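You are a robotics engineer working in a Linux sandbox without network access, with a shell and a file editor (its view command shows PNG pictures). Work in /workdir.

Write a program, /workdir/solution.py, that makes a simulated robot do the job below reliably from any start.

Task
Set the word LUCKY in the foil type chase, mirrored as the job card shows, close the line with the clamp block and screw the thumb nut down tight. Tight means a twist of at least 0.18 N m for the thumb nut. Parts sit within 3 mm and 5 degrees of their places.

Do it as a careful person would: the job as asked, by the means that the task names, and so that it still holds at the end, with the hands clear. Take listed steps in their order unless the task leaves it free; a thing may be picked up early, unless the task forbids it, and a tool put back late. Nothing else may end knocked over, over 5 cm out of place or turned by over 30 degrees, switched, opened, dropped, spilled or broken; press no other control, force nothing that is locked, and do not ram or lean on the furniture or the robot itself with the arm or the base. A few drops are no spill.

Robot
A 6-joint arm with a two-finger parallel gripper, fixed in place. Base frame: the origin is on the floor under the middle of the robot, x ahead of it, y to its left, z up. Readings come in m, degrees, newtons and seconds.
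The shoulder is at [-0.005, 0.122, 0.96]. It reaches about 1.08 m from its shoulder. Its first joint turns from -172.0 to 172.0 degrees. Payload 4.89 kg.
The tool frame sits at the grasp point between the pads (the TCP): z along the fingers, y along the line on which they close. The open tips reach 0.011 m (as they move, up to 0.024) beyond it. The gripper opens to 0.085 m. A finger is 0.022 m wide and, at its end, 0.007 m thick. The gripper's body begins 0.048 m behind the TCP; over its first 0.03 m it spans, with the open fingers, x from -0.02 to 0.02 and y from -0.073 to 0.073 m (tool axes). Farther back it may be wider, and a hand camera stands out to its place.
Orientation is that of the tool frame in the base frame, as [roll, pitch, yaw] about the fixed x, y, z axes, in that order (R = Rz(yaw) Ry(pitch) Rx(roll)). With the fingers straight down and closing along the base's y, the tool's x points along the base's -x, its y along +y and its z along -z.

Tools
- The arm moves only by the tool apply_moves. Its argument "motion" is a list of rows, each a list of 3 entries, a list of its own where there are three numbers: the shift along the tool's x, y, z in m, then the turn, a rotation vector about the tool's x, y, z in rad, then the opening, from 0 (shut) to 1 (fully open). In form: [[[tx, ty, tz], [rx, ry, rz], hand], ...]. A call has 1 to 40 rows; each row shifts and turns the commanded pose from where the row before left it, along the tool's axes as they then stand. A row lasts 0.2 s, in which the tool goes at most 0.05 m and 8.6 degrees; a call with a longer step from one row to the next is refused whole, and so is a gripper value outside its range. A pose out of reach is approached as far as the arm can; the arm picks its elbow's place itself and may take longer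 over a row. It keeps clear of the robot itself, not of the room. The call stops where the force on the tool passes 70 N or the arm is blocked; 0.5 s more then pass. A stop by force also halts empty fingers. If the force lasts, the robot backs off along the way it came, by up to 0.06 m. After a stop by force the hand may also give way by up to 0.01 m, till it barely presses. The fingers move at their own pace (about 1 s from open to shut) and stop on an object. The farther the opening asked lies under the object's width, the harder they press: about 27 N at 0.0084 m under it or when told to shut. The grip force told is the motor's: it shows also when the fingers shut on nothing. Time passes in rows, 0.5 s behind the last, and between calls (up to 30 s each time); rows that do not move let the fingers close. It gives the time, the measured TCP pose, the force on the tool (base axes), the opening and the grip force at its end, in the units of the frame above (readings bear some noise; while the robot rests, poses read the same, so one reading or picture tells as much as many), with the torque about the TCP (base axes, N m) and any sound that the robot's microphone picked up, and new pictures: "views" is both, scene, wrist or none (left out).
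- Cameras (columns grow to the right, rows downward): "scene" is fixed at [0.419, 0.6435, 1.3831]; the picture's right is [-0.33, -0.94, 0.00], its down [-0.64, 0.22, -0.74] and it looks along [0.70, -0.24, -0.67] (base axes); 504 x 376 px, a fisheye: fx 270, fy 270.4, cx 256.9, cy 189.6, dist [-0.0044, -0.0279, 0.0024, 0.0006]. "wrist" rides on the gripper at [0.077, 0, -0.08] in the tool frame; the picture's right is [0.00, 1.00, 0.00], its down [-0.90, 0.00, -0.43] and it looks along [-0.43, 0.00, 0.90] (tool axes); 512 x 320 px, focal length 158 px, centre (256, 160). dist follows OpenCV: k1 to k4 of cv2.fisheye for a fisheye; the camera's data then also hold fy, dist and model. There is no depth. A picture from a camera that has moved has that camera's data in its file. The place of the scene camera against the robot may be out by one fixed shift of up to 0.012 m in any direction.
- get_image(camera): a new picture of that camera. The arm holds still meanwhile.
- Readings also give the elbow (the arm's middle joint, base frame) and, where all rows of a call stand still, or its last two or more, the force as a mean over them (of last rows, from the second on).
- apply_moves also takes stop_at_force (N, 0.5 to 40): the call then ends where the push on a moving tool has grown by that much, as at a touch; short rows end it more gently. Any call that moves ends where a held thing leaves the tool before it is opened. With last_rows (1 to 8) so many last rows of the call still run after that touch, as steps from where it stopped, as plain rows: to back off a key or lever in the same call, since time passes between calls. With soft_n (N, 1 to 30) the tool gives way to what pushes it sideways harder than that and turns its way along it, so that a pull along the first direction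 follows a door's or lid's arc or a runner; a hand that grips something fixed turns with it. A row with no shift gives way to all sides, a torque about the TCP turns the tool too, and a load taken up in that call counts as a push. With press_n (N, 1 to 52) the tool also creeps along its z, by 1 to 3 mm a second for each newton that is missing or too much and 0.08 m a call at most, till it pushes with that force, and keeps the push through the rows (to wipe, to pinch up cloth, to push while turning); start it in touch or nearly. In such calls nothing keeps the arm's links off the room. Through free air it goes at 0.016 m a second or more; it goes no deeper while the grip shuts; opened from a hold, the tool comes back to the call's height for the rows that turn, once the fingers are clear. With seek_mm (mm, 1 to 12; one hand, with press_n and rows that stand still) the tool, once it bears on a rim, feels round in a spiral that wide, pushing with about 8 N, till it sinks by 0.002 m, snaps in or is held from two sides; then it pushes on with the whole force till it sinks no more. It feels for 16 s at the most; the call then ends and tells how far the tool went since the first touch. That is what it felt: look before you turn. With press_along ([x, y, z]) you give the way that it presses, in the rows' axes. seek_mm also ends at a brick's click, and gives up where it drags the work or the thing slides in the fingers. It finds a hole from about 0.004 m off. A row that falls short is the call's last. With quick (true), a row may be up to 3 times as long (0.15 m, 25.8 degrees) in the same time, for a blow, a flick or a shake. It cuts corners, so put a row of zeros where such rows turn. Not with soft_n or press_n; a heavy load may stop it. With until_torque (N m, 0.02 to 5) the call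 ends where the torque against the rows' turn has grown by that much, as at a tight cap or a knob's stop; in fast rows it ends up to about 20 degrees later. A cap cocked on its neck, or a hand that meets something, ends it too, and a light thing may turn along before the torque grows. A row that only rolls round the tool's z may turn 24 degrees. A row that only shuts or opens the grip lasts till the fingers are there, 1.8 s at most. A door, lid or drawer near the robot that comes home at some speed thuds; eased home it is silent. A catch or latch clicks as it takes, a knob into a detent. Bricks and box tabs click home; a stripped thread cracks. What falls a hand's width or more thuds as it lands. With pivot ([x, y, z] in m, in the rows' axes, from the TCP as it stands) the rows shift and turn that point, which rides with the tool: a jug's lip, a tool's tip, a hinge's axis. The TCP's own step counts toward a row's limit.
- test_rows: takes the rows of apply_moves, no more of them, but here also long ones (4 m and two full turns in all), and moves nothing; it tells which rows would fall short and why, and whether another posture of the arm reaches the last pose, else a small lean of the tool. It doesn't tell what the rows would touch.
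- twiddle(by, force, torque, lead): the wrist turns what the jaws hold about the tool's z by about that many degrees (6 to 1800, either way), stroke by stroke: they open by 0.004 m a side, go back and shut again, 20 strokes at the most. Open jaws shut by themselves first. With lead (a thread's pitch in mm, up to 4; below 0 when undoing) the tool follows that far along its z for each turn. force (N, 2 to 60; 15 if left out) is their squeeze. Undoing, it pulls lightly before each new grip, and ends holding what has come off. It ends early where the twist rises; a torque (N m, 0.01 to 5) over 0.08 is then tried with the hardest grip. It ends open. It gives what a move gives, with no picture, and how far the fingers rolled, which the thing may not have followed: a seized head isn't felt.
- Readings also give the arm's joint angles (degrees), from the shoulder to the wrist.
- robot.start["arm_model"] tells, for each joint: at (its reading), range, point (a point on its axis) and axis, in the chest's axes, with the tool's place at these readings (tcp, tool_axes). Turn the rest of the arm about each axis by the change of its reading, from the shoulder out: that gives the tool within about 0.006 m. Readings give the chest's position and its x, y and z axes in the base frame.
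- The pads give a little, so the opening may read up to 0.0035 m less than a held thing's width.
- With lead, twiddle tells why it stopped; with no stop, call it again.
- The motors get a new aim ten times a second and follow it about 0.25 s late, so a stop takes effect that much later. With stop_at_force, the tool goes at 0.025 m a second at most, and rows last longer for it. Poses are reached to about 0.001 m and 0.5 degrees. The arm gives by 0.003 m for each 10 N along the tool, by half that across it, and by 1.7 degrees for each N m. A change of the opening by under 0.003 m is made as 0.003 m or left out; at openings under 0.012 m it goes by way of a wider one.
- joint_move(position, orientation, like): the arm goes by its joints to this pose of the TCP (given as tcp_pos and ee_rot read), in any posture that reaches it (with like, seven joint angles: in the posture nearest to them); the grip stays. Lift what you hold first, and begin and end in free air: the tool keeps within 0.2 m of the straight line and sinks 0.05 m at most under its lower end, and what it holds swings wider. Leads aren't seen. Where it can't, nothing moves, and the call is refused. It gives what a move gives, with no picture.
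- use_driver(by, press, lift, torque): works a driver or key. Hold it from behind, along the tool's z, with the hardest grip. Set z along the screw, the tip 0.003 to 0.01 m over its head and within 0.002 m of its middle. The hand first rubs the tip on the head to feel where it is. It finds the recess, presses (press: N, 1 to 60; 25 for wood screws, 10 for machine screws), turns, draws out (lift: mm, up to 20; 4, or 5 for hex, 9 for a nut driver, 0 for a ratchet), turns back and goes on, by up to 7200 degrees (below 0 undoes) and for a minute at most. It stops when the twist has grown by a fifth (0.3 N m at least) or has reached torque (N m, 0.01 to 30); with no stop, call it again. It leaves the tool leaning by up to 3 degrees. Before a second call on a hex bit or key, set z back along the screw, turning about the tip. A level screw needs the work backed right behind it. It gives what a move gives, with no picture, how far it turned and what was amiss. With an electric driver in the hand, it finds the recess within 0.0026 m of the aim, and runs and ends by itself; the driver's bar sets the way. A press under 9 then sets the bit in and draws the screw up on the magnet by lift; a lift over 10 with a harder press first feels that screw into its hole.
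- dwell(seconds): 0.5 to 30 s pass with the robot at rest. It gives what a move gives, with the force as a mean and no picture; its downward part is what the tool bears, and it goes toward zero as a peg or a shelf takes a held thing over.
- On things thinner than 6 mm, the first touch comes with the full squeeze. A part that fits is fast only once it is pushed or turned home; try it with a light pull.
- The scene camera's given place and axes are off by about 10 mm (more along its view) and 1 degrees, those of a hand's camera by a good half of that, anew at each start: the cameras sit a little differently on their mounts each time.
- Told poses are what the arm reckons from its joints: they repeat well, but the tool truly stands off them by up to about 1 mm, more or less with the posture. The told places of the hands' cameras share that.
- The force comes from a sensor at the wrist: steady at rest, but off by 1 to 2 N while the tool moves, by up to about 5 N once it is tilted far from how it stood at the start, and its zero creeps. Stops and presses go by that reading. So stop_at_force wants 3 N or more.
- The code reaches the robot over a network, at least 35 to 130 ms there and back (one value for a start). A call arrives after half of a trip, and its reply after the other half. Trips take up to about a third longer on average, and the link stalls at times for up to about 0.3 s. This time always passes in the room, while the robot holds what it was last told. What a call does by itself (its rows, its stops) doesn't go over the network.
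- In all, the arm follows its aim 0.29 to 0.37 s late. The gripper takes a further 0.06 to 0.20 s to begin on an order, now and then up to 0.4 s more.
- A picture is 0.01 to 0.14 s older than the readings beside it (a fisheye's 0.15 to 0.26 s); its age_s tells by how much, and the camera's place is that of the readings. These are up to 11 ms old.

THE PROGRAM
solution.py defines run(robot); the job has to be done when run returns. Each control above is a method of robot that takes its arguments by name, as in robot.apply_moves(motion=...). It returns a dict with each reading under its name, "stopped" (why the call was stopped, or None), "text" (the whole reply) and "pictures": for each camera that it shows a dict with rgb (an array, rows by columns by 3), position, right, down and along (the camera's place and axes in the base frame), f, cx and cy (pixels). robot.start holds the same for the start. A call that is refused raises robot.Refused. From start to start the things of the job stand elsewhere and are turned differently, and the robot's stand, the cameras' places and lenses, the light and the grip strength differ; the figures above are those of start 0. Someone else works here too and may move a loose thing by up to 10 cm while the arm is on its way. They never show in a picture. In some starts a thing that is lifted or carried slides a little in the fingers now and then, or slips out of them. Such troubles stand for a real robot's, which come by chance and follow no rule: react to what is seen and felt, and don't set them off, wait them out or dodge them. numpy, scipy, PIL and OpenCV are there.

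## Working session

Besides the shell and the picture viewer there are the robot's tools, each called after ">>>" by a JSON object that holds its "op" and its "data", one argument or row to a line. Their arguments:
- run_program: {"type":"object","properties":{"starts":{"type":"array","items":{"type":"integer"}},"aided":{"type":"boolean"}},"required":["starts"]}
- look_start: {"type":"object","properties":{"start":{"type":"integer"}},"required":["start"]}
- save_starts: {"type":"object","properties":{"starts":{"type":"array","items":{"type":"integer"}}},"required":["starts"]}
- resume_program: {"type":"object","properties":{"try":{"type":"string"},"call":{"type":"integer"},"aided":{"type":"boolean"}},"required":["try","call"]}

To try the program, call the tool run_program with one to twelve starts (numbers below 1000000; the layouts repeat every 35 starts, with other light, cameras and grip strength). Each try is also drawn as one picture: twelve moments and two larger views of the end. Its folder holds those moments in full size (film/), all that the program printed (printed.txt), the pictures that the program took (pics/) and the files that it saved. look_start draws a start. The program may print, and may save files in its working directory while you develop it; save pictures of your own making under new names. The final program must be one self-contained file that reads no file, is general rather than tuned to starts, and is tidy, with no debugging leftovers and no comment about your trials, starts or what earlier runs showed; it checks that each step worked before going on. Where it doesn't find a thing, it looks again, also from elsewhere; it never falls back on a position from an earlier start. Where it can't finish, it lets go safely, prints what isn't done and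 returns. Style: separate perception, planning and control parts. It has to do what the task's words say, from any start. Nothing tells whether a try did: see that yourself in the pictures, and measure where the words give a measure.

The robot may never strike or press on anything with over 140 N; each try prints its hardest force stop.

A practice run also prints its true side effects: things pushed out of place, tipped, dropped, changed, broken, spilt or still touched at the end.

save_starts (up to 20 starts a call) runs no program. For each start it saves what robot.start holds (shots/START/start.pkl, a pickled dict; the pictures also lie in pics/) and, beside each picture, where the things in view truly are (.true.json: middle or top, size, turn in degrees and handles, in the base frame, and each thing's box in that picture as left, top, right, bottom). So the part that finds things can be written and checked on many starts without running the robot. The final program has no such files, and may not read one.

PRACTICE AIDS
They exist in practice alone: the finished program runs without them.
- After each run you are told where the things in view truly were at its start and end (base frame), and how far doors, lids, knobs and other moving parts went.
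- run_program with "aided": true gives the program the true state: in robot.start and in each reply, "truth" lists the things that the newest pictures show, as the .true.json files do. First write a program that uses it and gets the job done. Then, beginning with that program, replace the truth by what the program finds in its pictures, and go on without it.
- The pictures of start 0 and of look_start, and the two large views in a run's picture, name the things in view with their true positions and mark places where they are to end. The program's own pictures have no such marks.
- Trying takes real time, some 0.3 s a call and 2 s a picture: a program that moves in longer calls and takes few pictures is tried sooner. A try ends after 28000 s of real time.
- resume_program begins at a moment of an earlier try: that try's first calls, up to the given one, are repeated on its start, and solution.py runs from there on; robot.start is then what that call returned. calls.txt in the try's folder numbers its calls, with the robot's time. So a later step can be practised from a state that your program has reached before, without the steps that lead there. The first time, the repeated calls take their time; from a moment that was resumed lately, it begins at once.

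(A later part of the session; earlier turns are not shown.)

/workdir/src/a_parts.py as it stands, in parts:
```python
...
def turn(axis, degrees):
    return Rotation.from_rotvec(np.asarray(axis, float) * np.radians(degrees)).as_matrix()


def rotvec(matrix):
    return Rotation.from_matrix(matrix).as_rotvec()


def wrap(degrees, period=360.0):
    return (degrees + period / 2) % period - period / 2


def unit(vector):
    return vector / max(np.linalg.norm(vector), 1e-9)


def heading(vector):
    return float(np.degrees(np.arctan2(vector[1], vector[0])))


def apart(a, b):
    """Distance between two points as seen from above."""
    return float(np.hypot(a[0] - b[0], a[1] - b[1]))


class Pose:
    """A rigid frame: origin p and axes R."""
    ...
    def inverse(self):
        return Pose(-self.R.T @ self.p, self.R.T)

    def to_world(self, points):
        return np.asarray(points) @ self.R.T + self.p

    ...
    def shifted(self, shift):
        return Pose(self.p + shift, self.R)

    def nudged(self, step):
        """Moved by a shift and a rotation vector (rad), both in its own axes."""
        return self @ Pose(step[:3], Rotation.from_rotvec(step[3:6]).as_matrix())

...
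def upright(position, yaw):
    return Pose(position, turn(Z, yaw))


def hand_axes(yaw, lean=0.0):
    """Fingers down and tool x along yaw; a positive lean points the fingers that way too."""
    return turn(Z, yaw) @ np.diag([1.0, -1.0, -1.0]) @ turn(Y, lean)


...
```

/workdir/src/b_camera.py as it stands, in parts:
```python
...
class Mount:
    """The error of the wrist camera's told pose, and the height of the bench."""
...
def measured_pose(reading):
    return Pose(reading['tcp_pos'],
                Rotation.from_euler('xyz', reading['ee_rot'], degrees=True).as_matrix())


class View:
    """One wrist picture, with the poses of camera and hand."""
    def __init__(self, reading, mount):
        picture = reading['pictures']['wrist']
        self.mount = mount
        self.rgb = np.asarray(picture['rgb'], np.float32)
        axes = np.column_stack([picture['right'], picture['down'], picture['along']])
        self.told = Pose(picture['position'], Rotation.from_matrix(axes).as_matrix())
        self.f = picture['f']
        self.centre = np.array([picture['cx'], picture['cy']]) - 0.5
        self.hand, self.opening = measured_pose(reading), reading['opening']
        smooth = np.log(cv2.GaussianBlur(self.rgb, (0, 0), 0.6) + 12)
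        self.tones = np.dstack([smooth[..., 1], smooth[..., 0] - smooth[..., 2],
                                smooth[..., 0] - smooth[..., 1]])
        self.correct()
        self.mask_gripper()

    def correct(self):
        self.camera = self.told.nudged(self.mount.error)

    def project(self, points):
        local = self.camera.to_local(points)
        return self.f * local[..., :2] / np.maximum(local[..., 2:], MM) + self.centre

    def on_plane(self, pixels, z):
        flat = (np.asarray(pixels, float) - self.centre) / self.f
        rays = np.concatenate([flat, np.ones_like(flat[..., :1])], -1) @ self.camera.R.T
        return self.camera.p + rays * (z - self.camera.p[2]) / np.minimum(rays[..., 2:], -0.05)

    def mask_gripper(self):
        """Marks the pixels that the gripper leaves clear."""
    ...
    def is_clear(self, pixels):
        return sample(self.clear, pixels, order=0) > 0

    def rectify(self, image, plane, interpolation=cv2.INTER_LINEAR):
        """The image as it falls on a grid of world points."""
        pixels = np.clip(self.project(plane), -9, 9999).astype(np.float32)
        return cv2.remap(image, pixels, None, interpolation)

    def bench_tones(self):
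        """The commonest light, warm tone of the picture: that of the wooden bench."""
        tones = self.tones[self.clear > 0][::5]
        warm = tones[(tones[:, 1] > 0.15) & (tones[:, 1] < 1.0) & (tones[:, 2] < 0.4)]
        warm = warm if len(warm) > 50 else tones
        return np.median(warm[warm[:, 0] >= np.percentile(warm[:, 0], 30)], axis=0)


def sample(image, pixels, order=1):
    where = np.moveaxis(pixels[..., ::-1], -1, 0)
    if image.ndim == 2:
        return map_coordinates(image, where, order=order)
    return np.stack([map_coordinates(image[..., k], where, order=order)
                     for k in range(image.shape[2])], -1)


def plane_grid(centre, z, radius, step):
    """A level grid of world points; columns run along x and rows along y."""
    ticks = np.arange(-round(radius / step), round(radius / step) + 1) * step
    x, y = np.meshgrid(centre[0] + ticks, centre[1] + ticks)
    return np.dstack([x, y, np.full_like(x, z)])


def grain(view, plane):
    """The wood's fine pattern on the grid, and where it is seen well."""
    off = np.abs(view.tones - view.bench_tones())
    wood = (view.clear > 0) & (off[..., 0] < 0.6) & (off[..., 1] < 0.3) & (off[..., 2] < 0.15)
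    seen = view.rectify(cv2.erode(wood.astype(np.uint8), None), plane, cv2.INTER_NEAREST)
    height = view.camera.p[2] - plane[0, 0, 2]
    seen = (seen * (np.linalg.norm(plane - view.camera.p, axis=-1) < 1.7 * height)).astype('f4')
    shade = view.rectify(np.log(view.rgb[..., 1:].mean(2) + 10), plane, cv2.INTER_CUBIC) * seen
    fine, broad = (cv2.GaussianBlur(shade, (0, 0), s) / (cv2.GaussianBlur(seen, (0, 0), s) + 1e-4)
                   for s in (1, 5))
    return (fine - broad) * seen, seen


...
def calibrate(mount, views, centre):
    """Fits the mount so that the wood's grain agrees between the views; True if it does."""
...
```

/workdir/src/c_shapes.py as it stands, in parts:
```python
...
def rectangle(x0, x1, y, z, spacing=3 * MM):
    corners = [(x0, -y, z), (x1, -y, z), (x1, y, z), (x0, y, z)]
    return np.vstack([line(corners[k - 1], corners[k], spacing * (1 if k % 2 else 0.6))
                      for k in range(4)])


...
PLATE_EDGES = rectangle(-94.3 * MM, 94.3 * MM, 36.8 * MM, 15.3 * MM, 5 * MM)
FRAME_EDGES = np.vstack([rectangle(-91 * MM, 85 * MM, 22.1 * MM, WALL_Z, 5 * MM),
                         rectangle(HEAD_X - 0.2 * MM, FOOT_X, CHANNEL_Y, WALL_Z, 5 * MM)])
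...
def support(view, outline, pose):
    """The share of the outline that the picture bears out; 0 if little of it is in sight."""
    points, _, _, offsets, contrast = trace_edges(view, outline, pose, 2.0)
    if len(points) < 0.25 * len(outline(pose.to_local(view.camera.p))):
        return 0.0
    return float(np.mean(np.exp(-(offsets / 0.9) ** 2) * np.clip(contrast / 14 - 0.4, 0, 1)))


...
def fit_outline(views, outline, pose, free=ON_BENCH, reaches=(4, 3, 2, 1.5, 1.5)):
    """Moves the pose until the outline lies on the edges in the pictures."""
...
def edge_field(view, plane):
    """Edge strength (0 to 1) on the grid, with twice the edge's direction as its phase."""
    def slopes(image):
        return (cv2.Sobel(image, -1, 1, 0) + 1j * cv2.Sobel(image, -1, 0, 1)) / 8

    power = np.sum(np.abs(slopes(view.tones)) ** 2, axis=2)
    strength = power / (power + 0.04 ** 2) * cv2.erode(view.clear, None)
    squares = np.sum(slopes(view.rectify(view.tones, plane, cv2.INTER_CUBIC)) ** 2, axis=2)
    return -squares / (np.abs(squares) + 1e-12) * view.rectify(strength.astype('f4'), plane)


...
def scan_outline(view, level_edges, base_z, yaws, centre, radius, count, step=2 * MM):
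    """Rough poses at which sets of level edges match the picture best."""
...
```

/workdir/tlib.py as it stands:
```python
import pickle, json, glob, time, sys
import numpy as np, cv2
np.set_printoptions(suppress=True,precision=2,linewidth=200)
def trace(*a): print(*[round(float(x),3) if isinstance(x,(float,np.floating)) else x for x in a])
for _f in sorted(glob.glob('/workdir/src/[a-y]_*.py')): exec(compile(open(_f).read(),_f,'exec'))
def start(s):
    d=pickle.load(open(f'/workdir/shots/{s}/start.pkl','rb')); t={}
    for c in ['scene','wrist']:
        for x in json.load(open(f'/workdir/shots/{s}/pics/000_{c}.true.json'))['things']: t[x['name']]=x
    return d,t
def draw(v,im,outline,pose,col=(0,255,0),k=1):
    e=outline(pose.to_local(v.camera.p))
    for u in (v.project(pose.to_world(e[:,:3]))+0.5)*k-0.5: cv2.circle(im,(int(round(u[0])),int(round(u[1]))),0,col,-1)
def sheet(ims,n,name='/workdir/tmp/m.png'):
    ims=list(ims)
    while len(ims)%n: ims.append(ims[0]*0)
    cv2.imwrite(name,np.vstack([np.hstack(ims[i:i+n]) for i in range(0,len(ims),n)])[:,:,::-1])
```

```bash
cd /workdir && cat > src/f_plan.py <<'E'

# ======================================================================== planning

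BASE_AXIS = np.array([0.06, 0, 0])
CAMERA_IN_HAND = np.array([0.077, 0, -0.08])
CLEAR_SIGHT = turn(Y, -15) @ Z          # a line of sight well clear of the fingers, in tool axes
TRAVEL_HEIGHT = 0.11                    # of the empty hand's TCP over the bench


def facing(point):
    """The hand's yaw that puts the camera on the robot's side of a point."""
    return heading(BASE_AXIS - point)


def viewpoint(target, yaw, distance, lean=0.0):
    axes = hand_axes(yaw, lean)
    return Pose(target - axes @ (CLEAR_SIGHT * distance + CAMERA_IN_HAND), axes)


def raised(pose, z):
    return pose.shifted(Z * max(0.0, z - pose.p[2]))


def over_the_top(start, goal, z):
    return [raised(start, z), raised(goal, z), goal]


def route(start, goals, roll, pace):
    """Poses a row apart. Turns go the way that keeps the wrist's roll within its range."""
    poses = []
    for goal in goals:
        carried = roll + wrap(facing(goal.p) - facing(start.p))
        roll = wrap(carried - (goal.yaw - start.yaw))
        swing = carried - roll
        tilt = rotvec(turn(Z, -swing) @ goal.R @ start.R.T)
        angle = abs(swing) + np.degrees(np.linalg.norm(tilt))
        count = int(np.ceil(max(np.linalg.norm(goal.p - start.p) / pace, angle / 8) - 0.001))
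        poses += [Pose(start.p + (goal.p - start.p) * share,
                       turn(Z, swing * share) @ turn(tilt * share, np.degrees(1)) @ start.R)
                  for share in (np.arange(count) + 1) / max(count, 1)]
        start = goal
    return poses


def lookouts(start):
    """Poses from which to search the whole bench: first around the start, then along an arc."""
    outward = facing(start.p) + 180
    for offset in (0, 35, -35, 70, -70):
        place = BASE_AXIS + turn(Z, outward + offset) @ (0.5, 0, 1.1)
        for side in (0, 60, -60):
            yield Pose(place, hand_axes(facing(place) + side, -22))


def calibration_poses(centre):
    yaw = facing(centre)
    return [viewpoint(centre, yaw + side, distance, lean) for side, distance, lean in
            ((75, 0.23, -14), (40, 0.19, 12), (-75, 0.24, 12), (-40, 0.19, -12))]
E
cat > src/g_control.py <<'E'

# ======================================================================== control

class Arm:
    """Sends paths as rows, and keeps track of the pose that the robot was last told."""

    def __init__(self, robot):
        self.robot = robot
        self.opening = FULL_OPENING
        self.note(robot.start)

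    def note(self, reading, aim=None):
        self.reading = reading
        self.pose = measured_pose(reading)
        self.aim = aim or self.pose

    def route(self, goals, pace):
        return route(self.aim, goals, self.reading['joint angles'][-1], pace)

    def rows(self, poses):
        """Rows as the robot rounds them, and the pose at which they end."""
        rows, aim = [], self.aim
        for pose in poses:
            step = aim.inverse() @ pose
            shift, spin = step.p.round(4), rotvec(step.R).round(3)
            rows.append([shift.tolist(), spin.tolist(), self.opening / FULL_OPENING])
            aim = aim.nudged(np.append(shift, spin))
        return rows, aim

    def can_reach(self, goals):
        poses = self.route(goals, 0.1)
        keep = np.linspace(len(poses) - 1, 0, min(len(poses), 40)).round().astype(int)[::-1]
        rows, _ = self.rows([poses[k] for k in keep] or [self.aim])
        try:
            return not self.robot.test_rows(motion=rows).get('would fall short')
        except self.robot.Refused:
            return False

    def move(self, *goals, opening=None, pace=0.045, look=False, **options):
        """Goes through the goals; returns None, or why it stopped short."""
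        self.opening = self.opening if opening is None else opening
        poses = self.route(goals, pace)
        poses.append(poses[-1] if poses else self.aim)
        while poses:
            batch, poses = poses[:40], poses[40:]
            rows, aim = self.rows(batch)
            start = self.aim
            views = 'wrist' if look and not poses else 'none'
            reading = self.robot.apply_moves(motion=rows, views=views, **options)
            self.note(reading, aim)
            stopped = reading['stopped'] or ('out of reach' in reading['text'] and 'out of reach')
            if stopped:
                self.aim = self.pose
                if 'stop_at_force' in options and 'measured one' not in reading['text']:
                    way = unit(aim.p - start.p)
                    self.aim = Pose(start.p + way * ((self.pose.p - start.p) @ way), aim.R)
                return stopped
        return None
E
cat > src/z_debug.py <<'E'
import pickle as _pickle, time as _time
np.set_printoptions(suppress=True, precision=2, linewidth=220)
_LOG = open('log.txt', 'w')
_SHOTS = []
_print = print
def trace(*a):
    _print(*[round(float(x), 3) if isinstance(x, (float, np.floating)) else x for x in a], file=_LOG, flush=True)
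def print(*a):
    trace('PRINT', *a); _print(*a)
class _Recorder:
    def __init__(s, robot):
        s._r = robot; s.start = robot.start; s.Refused = robot.Refused; s.n = 0
        _SHOTS.append({**robot.start, 'pictures': {'wrist': robot.start['pictures']['wrist']}} if 'wrist' in (robot.start.get('pictures') or {}) else robot.start)
    def __getattr__(s, name):
        def call(**kw):
            s.n += 1
            l = getattr(s._r, name)(**kw)
            if name == 'test_rows':
                if l.get('would fall short'): trace('   #%d test_rows' % s.n, str(l.get('would fall short'))[:110])
                return l
            pic = ''
            if l.get('pictures'): pic = 'PIC%d' % len(_SHOTS); _SHOTS.append(l)
            extra = [x[:90] for x in l['text'].split('\n') if x.split(':')[0] not in ('mean force','time','tcp_pos','ee_rot','force','wrist_torque','opening','grasp_force','joint angles','elbow','chest position','chest axes',"joints allow a turn about the tool's z of") and 'as much as was asked' not in x and 'picture' not in x]
            trace('   #%d' % s.n, name[:5], len(kw.get('motion', [])), 't', l['time'], np.array(l['tcp_pos']) * 1000, np.array(l['ee_rot']), 'F', np.array(l['force']), 'T', np.array(l['wrist_torque']), 'op', round(l['opening'] * 1000, 1), pic, *extra)
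            return l
        return call
_run = run
def run(robot):
    t = _time.process_time()
    try:
        _run(_Recorder(robot))
    except Exception:
        import traceback; trace(traceback.format_exc()); raise
    finally:
        trace('cpu', _time.process_time() - t)
        _pickle.dump(_SHOTS, open('shots.pkl', 'wb'))
E
cat > build.py <<'E'
import sys, glob
mode=sys.argv[1]; extra=sys.argv[2:]
files=sorted(glob.glob('src/[a-y]_*.py'))+extra
text='\n'.join(open(f).read() for f in files)
if mode=='final': text=''.join(l for l in text.splitlines(True) if not l.rstrip().endswith('#DBG'))
else: text+='\n'+open('src/z_debug.py').read()
compile(text,'solution.py','exec'); open('solution.py','w').write(text); print(len(text.splitlines()),'lines')
E
cat > src/d_find.py <<'E'

# ======================================================================== perception: the things

def spot_chase(view, centre, radius, step):
    """The pose in one picture that looks most like the chase, and its support."""
    rough = scan_outline(view, [PLATE_EDGES, FRAME_EDGES], view.mount.bench_z,
                         np.arange(0, 180, 4.0), centre, radius, 4, step)
    poses = [fit_outline([view], chase_outline, pose) for pose in rough]
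    return max(((pose, support(view, chase_outline, pose)) for pose in poses), key=lambda f: f[1])


def settle_chase(views, pose):
    """Fits the chase either way round, and keeps the way that also shows the stud."""
    def score(pose):
        return np.mean([support(view, chase_outline, pose) + 0.5 * support(view, stud_outline, pose)
                        for view in views])

    poses = [fit_outline(views, chase_outline, pose @ upright((0, 0, 0), yaw)) for yaw in (0, 180)]
    trace('settle', [(p.p * 1000, round(p.yaw, 2), round(score(p), 2)) for p in poses])  #DBG
    return max(poses, key=score)
E
cat > collect.py <<'E'
def run(robot):
    arm = Arm(robot); mount = Mount(); views = []
    def look(pose=None):
        if pose is not None:
            path = over_the_top(arm.aim, pose, mount.bench_z + TRAVEL_HEIGHT)
            if not arm.can_reach(path): trace('unreachable', pose.p); return None
            arm.move(*path, look=True)
        views.append(View(arm.reading, mount)); return views[-1]
    for pose in [None, *lookouts(arm.pose)]:
        view = look(pose)
        if view is None: continue
        chase, score = spot_chase(view, view.on_plane(view.centre, mount.bench_z), 0.55, 2.5 * MM)
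        trace('spot', chase.p, chase.yaw, score)
        if score > 0.52: break
    views.clear()
    view = look(viewpoint(chase.p, facing(chase.p), 0.28))
    chase, score = spot_chase(view, chase.p, 0.2, 2 * MM)
    trace('spot2', chase.p, chase.yaw, score)
    for pose in calibration_poses(chase.p): look(pose)
    calibrate(mount, views, chase.p)
    chase = settle_chase(views, upright((*chase.p[:2], mount.bench_z), chase.yaw))
    for x, d in ((-0.25, 0.22), (0.2, 0.27)):
        t = chase.to_world((x, 0, 0))
        look(viewpoint(t, facing(t), d, -10)) or look(viewpoint(t, facing(t), d, -25))
    calibrate(mount, views, chase.p)
    chase = settle_chase(views[:5], upright((*chase.p[:2], mount.bench_z), chase.yaw))
    truth = {}
    for s in _SHOTS:
        for x in s.get('truth', []): truth[x['name']] = x
    arm.move(opening=0.045)
    for name in ('clamp block', 'thumb nut', 'letter u type', 'letter l type', 'letter c type'):
        if name not in truth: trace('no', name); continue
        x = truth[name]; top = np.array([*x['centre'][:2], x['foot_top_z'][1]])
        yaw = facing(top) + wrap(x['yaw'] - facing(top), 180)
        look(upright(top + Z * 0.06, 0) @ Pose(R=hand_axes(yaw))) or look(viewpoint(top, yaw, 0.14, -20))
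        if name == 'clamp block': look(viewpoint(top, yaw, 0.15, 15)); look(viewpoint(top, yaw + 60, 0.16, -10))
E
python build.py dev collect.py
```

```text
700 lines
```

>>> {"op": "run_program", "data": {
  "starts": [0,2],
  "aided": true
}}

```text
start 0: the program crashed; ended at 11 s after 3 calls; force stops 0; side effects: none; picture: runs/011_start0/film.png
truly, at the start (base frame, m): letter y type middle [0.848, 0.135, 0.872], turned -117.0 degrees; letter k type middle [0.956, 0.206, 0.872], turned -117.0 degrees; letter c type middle [0.899, 0.235, 0.872], turned -117.0 degrees; letter u type middle [0.791, 0.164, 0.872], turned -117.0 degrees; letter l type middle [0.905, 0.106, 0.872], turned -117.0 degrees; clamp block middle [0.551, -0.078, 0.859], turned -79.0 degrees; thumb nut middle [0.511, -0.155, 0.858], turned -180.0 degrees
truly, at the end (base frame, m): letter y type middle [0.848, 0.135, 0.872], turned -117.0 degrees; letter k type middle [0.956, 0.206, 0.872], turned -117.0 degrees; letter c type middle [0.899, 0.235, 0.872], turned -117.0 degrees; letter u type middle [0.791, 0.164, 0.872], turned -117.0 degrees; letter l type middle [0.905, 0.106, 0.872], turned -117.0 degrees; clamp block middle [0.551, -0.078, 0.859], turned -79.0 degrees; thumb nut middle [0.511, -0.155, 0.858], turned -180.0 degrees
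Traceback (most recent call last):
  File "solution.py", line 695, in run
    _run(_Recorder(robot))
    ~~~~^^^^^^^^^^^^^^^^^^
  File "solution.py", line 644, in run
    chase, score = spot_chase(view, chase.p, 0.2, 2 * MM)
                   ~~~~~~~~~~^^^^^^^^^^^^^^^^^^^^^^^^^^^^
  File "solution.py", line 495, in spot_chase
    rough = scan_outline(view, [PLATE_EDGES, FRAME_EDGES], view.mount.bench_z,
                                                           ^^^^^^^^^^
AttributeError: 'NoneType' object has no attribute 'mount'

start 2: the program ran to its end; ended at 60 s after 32 calls; force stops 0; side effects: none; picture: runs/011_start2/film.png
truly, at the start (base frame, m): letter y type middle [0.738, 0.215, 0.872], turned -136.0 degrees; letter k type middle [0.863, 0.246, 0.872], turned -136.0 degrees; letter c type middle [0.819, 0.292, 0.872], turned -136.0 degrees; letter u type middle [0.694, 0.261, 0.872], turned -136.0 degrees; letter l type middle [0.782, 0.168, 0.872], turned -136.0 degrees; clamp block middle [0.414, -0.15, 0.859], turned -88.0 degrees; thumb nut middle [0.562, 0.144, 0.858], turned 173.0 degrees
truly, at the end (base frame, m): letter y type middle [0.738, 0.215, 0.872], turned -136.0 degrees; letter k type middle [0.863, 0.246, 0.872], turned -136.0 degrees; letter c type middle [0.819, 0.292, 0.872], turned -136.0 degrees; letter u type middle [0.694, 0.261, 0.872], turned -136.0 degrees; letter l type middle [0.782, 0.168, 0.872], turned -136.0 degrees; clamp block middle [0.414, -0.15, 0.859], turned -88.0 degrees; thumb nut middle [0.562, 0.144, 0.858], turned 173.0 degrees; letter v type middle [0.775, 0.338, 0.872], turned -136.0 degrees; type board middle [0.778, 0.253, 0.855], turned -136.0 degrees; letter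 t type middle [0.823, 0.207, 0.872], turned -136.0 degrees; type chase middle [0.622, 0.092, 0.87], turned -135.0 degrees; jewel case lid middle [0.99, 0.042, 0.889], turned to -0.0 degrees (shut 0.0, open 98.0); jewel case middle [0.99, 0.042, 0.864], turned -135.0 degrees; star bow middle [0.841, -0.021, 0.862], turned 45.0 degrees; favour tin lid middle [1.117, 0.169, 0.894], turned -135.0 degrees; favour tin middle [1.117, 0.169, 0.873], turned -135.0 degrees
truly, parts that move: jewel case lid turns from 0 (shut) to 98 (open) degrees: -0 at the start, -0 to -0 on the way, -0 at the end; ribbon winder reel table turns from 0 (shut) to 360 (open) degrees: 0 at the start, 0 to 0 on the way, 0 at the end
```

```bash
cd /workdir && cat runs/011_start0/log.txt | cut -c1-220| head -12; cat runs/011_start2/log.txt | cut -c1-220
```

```text
spot [0.46 0.21 0.85] 44.046 0.28
   #2 apply 10 t 6.8 [ 398.   368.8 1100.5] [-180.    22.1 -132.4] F [-0.8 -0.3  0.5] T [ 0.   -0.1  -0.04] op 85.1 PIC1
spot [0.86 0.74 0.85] 133.382 0.596
   #3 test_rows row 4, 5, 6 (row 4: joint 3 at its end (1 is at the shoulder); short by 0.004 m and 0.0 degrees; no clear post
unreachable [0.86 0.74 1.04]
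Traceback (most recent call last):
  File "solution.py", line 695, in run
    _run(_Recorder(robot))
    ~~~~^^^^^^^^^^^^^^^^^^
  File "solution.py", line 644, in run
    chase, score = spot_chase(view, chase.p, 0.2, 2 * MM)
                   ~~~~~~~~~~^^^^^^^^^^^^^^^^^^^^^^^^^^^^
spot [0.66 0.42 0.85] 44.753 0.322
   #2 apply 12 t 7.2 [ 270.3  453.8 1099.6] [-179.9   22.  -114.6] F [ 0.2 -0.8  0.6] T [0.07 0.06 0.06] op 85.1 PIC1
spot [0.67 0.34 0.85] 44.43 0.566
   #4 apply 11 t 14.1 [ 671.1  342.6 1040.2] [ 179.8   -0.2 -150.6] F [-0.8 -0.1  0. ] T [ 0.01 -0.11  0.01] op 85.1 PIC2
spot2 [0.72 0.42 0.85] 45.317 0.303
   #6 apply 13 t 18.2 [729.6 401.4 991.7] [-179.9   13.8  -72.9] F [-1.  -0.2  0.1] T [ 0.01 -0.13 -0.03] op 85.1 PIC3
   #8 apply 10 t 21.0 [739.7 464.9 945.4] [ 179.8  -12.  -107.8] F [-0.9 -0.1  0.5] T [ 0.01 -0.14  0.03] op 85.1 PIC4
   #10 apply 17 t 25.3 [758.3 386.4 995.2] [-179.9  -11.9  137. ] F [-1.2 -0.3 -0.5] T [ 0.04 -0.12 -0.04] op 85.1 PIC5
   #12 apply 10 t 28.1 [730.4 417.8 956.9] [179.9  11.9 171.9] F [ 0.6 -0.9  0.8] T [0.12 0.1  0.05] op 85.1 PIC6
calib 226 0.46 [ 1.53 -4.87 -6.67] [ 0.12 -0.19 -0.07] -0.373 [0.2  0.2  0.37 0.58 0.58 1.4  0.17]
settle [(array([720.69, 419.23, 849.63]), 45.36, np.float64(0.24)), (array([722.76, 419.84, 849.63]), -133.89, np.float64(0.22))]
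   #14 apply 8 t 32.5 [541.7 240.8 983.6] [-179.9   10.2 -153.8] F [-0.3 -0.9  0.1] T [ 0.13 -0.02  0.02] op 85.1 PIC7
   #15 test_rows row 5 (row 5: joint 3 at its end (1 is at the shoulder); short by 0.039 m and 1.0 degrees; no clear posture re
unreachable [0.84 0.55 1.03]
   #17 apply 10 t 35.5 [ 803.7  522.1 1016.1] [ 179.9   24.9 -145. ] F [-0.1 -0.4  0.8] T [0.   0.04 0.05] op 85.1 PIC8
calib 685 0.42 [ 1.9  -5.79 -4.46] [ 0.07 -0.21 -0.19] -1.272 [0.09 0.06 0.07 0.18 0.24 0.13 0.07]
settle [(array([720.29, 419.74, 848.73]), 44.91, np.float64(0.25)), (array([720.55, 420.09, 848.73]), -135.19, np.float64(0.26))]
   #18 apply 1 t 39.2 [ 803.9  521.8 1016.3] [ 179.9   25.  -145. ] F [-0.2 -0.3  0.8] T [0.   0.02 0.05] op 45.1 
   #20 apply 21 t 44.2 [ 413.6 -148.9  929.6] [179.9   0.1  91.9] F [-0.9  0.1  0. ] T [-0.01 -0.11  0.02] op 45.1 PIC9
   #22 apply 5 t 46.1 [ 415.4 -203.   922. ] [-179.9  -15.    92. ] F [-0.3 -0.7 -0.1] T [ 0.09 -0.03  0.01] op 45.1 PIC10
   #24 apply 14 t 49.7 [ 433.  -159.2  949. ] [-179.8   10.1  151.8] F [-0.2 -0.7  0.9] T [0.1  0.   0.05] op 45.1 PIC11
   #26 apply 11 t 52.8 [562.  144.8 926.4] [-179.9   -0.1  172.8] F [-0.2  0.   0.4] T [-0.01 -0.03  0.01] op 45.1 PIC12
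   #28 apply 10 t 55.6 [693.4 261.8 943.2] [ 180.     0.1 -135.9] F [-0.5 -0.6 -0.3] T [ 0.09 -0.07  0.02] op 45.1 PIC13
   #30 apply 6 t 57.7 [782.1 168.8 943.4] [ 180.     0.1 -135.9] F [-1.1 -0.5  1. ] T [ 0.07 -0.16  0.01] op 45.1 PIC14
   #32 apply 6 t 59.7 [818.  292.7 943.4] [ 180.     0.1 -135.9] F [-0.2 -0.7  0.1] T [ 0.1  -0.02  0.02] op 45.1 PIC15
cpu 13.071
```

```bash
cd /workdir && cat >> tlib.py <<'E'
def shots(run): return pickle.load(open(glob.glob(f'/workdir/runs/{run}*/shots.pkl')[0],'rb'))
def rgb(s): return np.asarray(s['pictures']['wrist']['rgb']).copy()
def label(im,t): cv2.putText(im,str(t),(4,14),0,0.5,(255,255,0),1); return im
E
python - <<'E'
from tlib import *
a=shots('011_start0'); b=shots('011_start2')
sheet([label(rgb(s),i) for i,s in [(1,a[1])]+[(i,b[i]) for i in (1,2,7,9,10,11,12,13)]],3)
E
```

```text
(no output)
```

View /workdir/tmp/m.png

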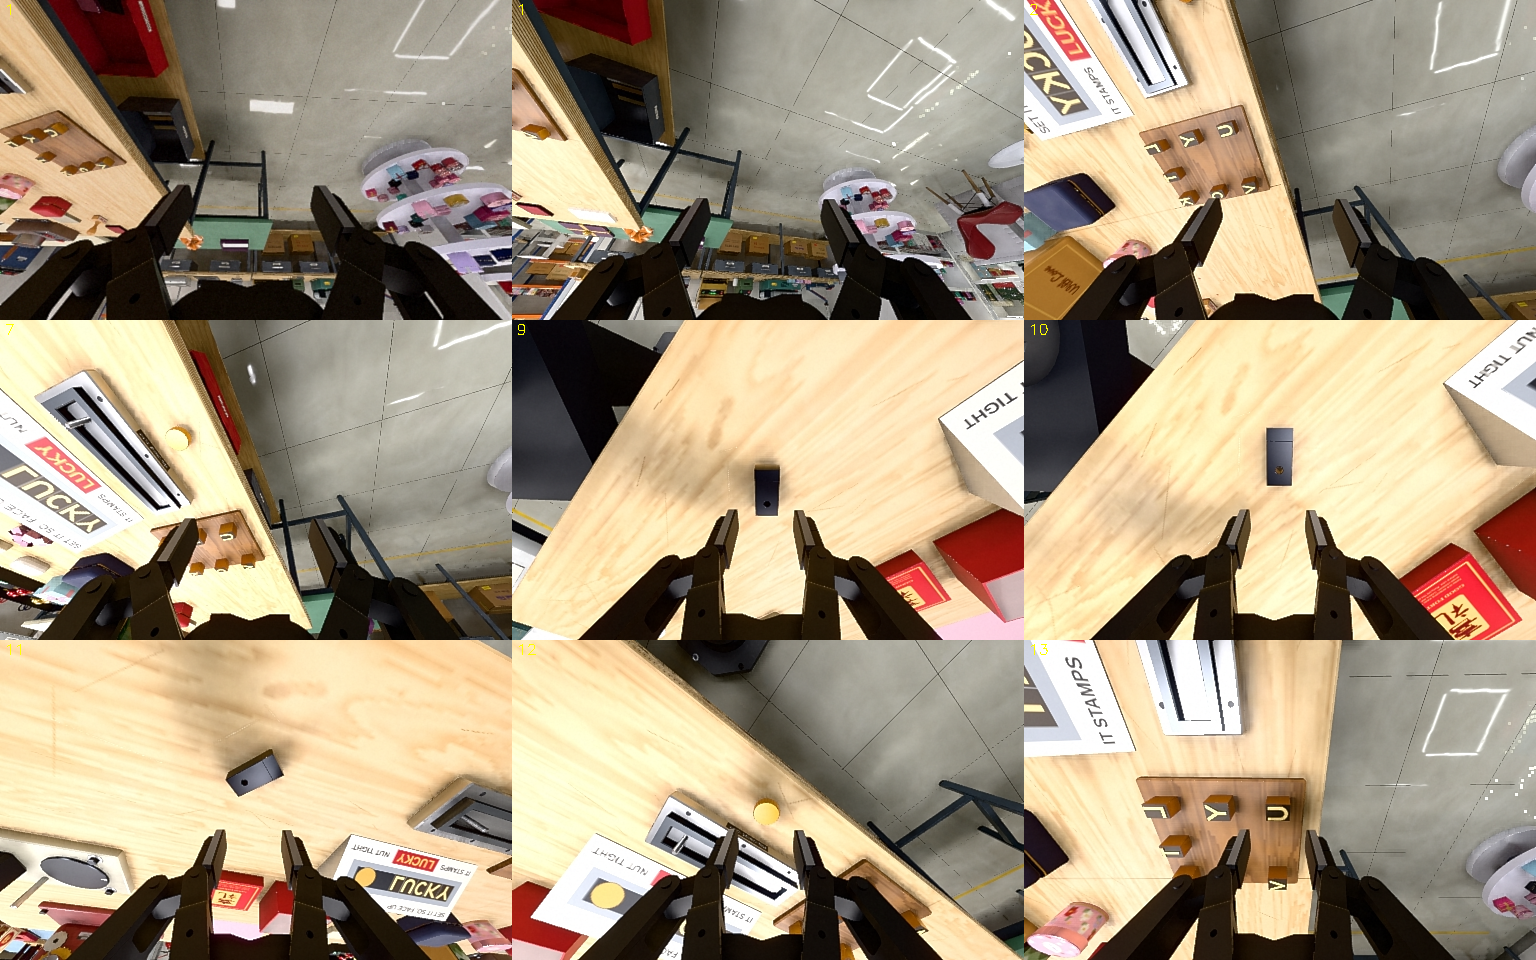

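```bash
cd /workdir && python - <<'E'
import re
p='src/b_camera.py'; s=open(p).read()
s=s.replace('''        self.correct()
        self.mask_gripper()

    def correct''','''        self.correct()
        self.mask_gripper()
        self.tints = self.tones - self.bench_tones()
        self.wood = np.all(np.abs(self.tints) < (0.6, 0.2, 0.12), axis=2).astype(np.uint8)

    def correct''')
s=s.replace('''    def rectify(self''','''    def is_steep(self, points, degrees):
        sight = self.camera.p - points
        return sight[..., 2] > np.cos(np.radians(degrees)) * np.linalg.norm(sight, axis=-1)

    def share(self, mask, points):
        """How much of the points in sight the mask covers."""
        pixels = self.project(points)
        seen = pixels[self.is_clear(pixels)]
        return float(sample(mask, seen, order=0).mean()) if len(seen) else 0.0

    def rectify(self''')
s=s.replace('''    off = np.abs(view.tones - view.bench_tones())
    wood = (view.clear > 0) & (off[..., 0] < 0.6) & (off[..., 1] < 0.3) & (off[..., 2] < 0.15)
    seen = view.rectify(cv2.erode(wood.astype(np.uint8), None), plane, cv2.INTER_NEAREST)
    height = view.camera.p[2] - plane[0, 0, 2]
    seen = (seen * (np.linalg.norm(plane - view.camera.p, axis=-1) < 1.7 * height)).astype('f4')
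''','''    seen = view.rectify(cv2.erode(view.wood & view.clear, None), plane, cv2.INTER_NEAREST)
    seen = (seen * view.is_steep(plane, 54)).astype('f4')
''')
open(p,'w').write(s)
p='src/c_shapes.py'; s=open(p).read()
s=s.replace('''    return -squares / (np.abs(squares) + 1e-12) * view.rectify(strength.astype('f4'), plane)
''','''    strength = view.rectify(strength.astype('f4'), plane) * view.is_steep(plane, 58)
    return -squares / (np.abs(squares) + 1e-12) * strength
''')
open(p,'w').write(s)
p='src/f_plan.py'; s=open(p).read()
a=s.index('def lookouts'); b=s.index('def calibration_poses')
s=s[:a]+'''def lookouts(toward):
    """Poses on an arc from which to search the whole bench, beginning toward a point."""
    for radius, side in ((0.62, 0), (0.72, 50)):
        for offset in (0, 25, -25, 50, -50, 75, -75):
            place = BASE_AXIS + turn(Z, facing(toward) + offset) @ (-radius, 0, 1.1)
            yield Pose(place, hand_axes(facing(place) + side))


'''+s[b:]
open(p,'w').write(s)
E
cat > src/d_find.py <<'E'

# ======================================================================== perception: the things

def bench_middle(view):
    """The middle of the wood in sight that the arm can reach."""
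    plane = plane_grid((0, 0), view.mount.bench_z, 0.9, 0.02)
    wood = view.rectify(view.wood & view.clear, plane, cv2.INTER_NEAREST) > 0
    wood &= view.is_steep(plane, 65) & (np.linalg.norm(plane[..., :2], axis=2) < 0.9)
    return plane[wood].mean(0) if wood.any() else view.hand.p


def chase_score(view, pose):
    """Its edges have to show, and it has to be a thing of metal that lies on wood."""
    around = view.share(view.wood, pose.to_world(rectangle(-0.11, 0.11, 0.052, 0)[:, :3]))
    within = view.share(view.wood, pose.to_world(rectangle(-0.088, 0.088, 0.03, FLOOR_Z)[:, :3]))
    return support(view, chase_outline, pose) * min(1, around / 0.35) * min(1, 1.25 * (1 - within))


def spot_chase(view, centre, radius):
    """The pose in one picture that looks most like the chase, and its score."""
    rough = scan_outline(view, [PLATE_EDGES, FRAME_EDGES], view.mount.bench_z,
                         np.arange(0, 180, 4.0), centre, radius, 4, 2.2 * MM)
    poses = [fit_outline([view], chase_outline, pose) for pose in rough]
    trace('spot', [(p.p[:2], round(p.yaw), round(support(view, chase_outline, p), 2), round(chase_score(view, p), 2)) for p in poses])  #DBG
    return max(((pose, chase_score(view, pose)) for pose in poses), key=lambda found: found[1])


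def settle_chase(views, pose):
    """Fits the chase either way round, and keeps the way that also shows the stud."""
    def score(pose):
        return np.mean([support(view, chase_outline, pose) + 0.5 * support(view, stud_outline, pose)
                        for view in views])

    poses = [fit_outline(views, chase_outline, pose @ upright((0, 0, 0), yaw)) for yaw in (0, 180)]
    trace('settle', [(p.p * 1000, round(p.yaw, 2), round(float(score(p)), 2)) for p in poses])  #DBG
    return max(poses, key=score)
E
python - <<'E'
s=open('/workdir/collect.py').read()
s=s.replace('''    for pose in [None, *lookouts(arm.pose)]:''','''    for pose in lookouts(bench_middle(look())):''')
s=s.replace("view.on_plane(view.centre, mount.bench_z), 0.55, 2.5 * MM)","view.hand.p, 0.42)").replace("chase.p, 0.2, 2 * MM","chase.p, 0.2")
s=s.replace("        trace('spot', chase.p, chase.yaw, score)\n","").replace("    trace('spot2', chase.p, chase.yaw, score)\n","")
open('/workdir/collect.py','w').write(s)
E
python build.py dev collect.py; python - <<'E'
from tlib import *
for s in range(35):
    d,t=start(s); v=View(d,Mount()); m=bench_middle(v); print(s,m[:2],round(heading(m-BASE_AXIS)),round(heading(np.array(t['type chase']['centre'])-BASE_AXIS)) if 'type chase' in t else '',end=' | ')
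E
```

```text
723 lines
0 [ 0.5  -0.04] -5  | 1 [ 0.58 -0.23] -24 2 | 2 [0.35 0.36] 50  | 3 [ 0.5  -0.36] -39 -26 | 4 [0.6  0.09] 9 2 | 5 [ 0.2  -0.55] -76 -58 | 6 [ 0.51 -0.1 ] -12  | 7 [ 0.57 -0.2 ] -21 9 | 8 [ 0.44 -0.52] -54 -50 | 9 [ 0.62 -0.16] -16 -1 | 10 [ 0.52 -0.19] -22 12 | 11 [ 0.54 -0.27] -29  | 12 [ 0.56 -0.19] -21 2 | 13 [ 0.53 -0.28] -31 -1 | 14 [ 0.57 -0.23] -24 5 | 15 [ 0.43 -0.45] -51 -44 | 16 [ 0.52 -0.09] -11 9 | 17 [ 0.53 -0.23] -26  | 18 [ 0.58 -0.13] -14 2 | 19 [0.39 0.31] 43  | 20 [ 0.49 -0.07] -9  | 21 [ 0.55 -0.25] -27  | 22 [ 0.46 -0.33] -40  | 23 [ 0.52 -0.17] -20 9 | 24 [ 0.47 -0.31] -37 2 | 25 [0.32 0.51] 63  | 26 [ 0.56 -0.23] -25  | 27 [ 0.52 -0.26] -30  | 28 [ 0.57 -0.21] -22 8 | 29 [ 0.58 -0.15] -16 -1 | 30 [ 0.5  -0.29] -34  | 31 [ 0.59 -0.04] -4  | 32 [ 0.57 -0.21] -22 6 | 33 [0.63 0.16] 15 -4 | 34 [ 0.56 -0.26] -27 -1 | 
```

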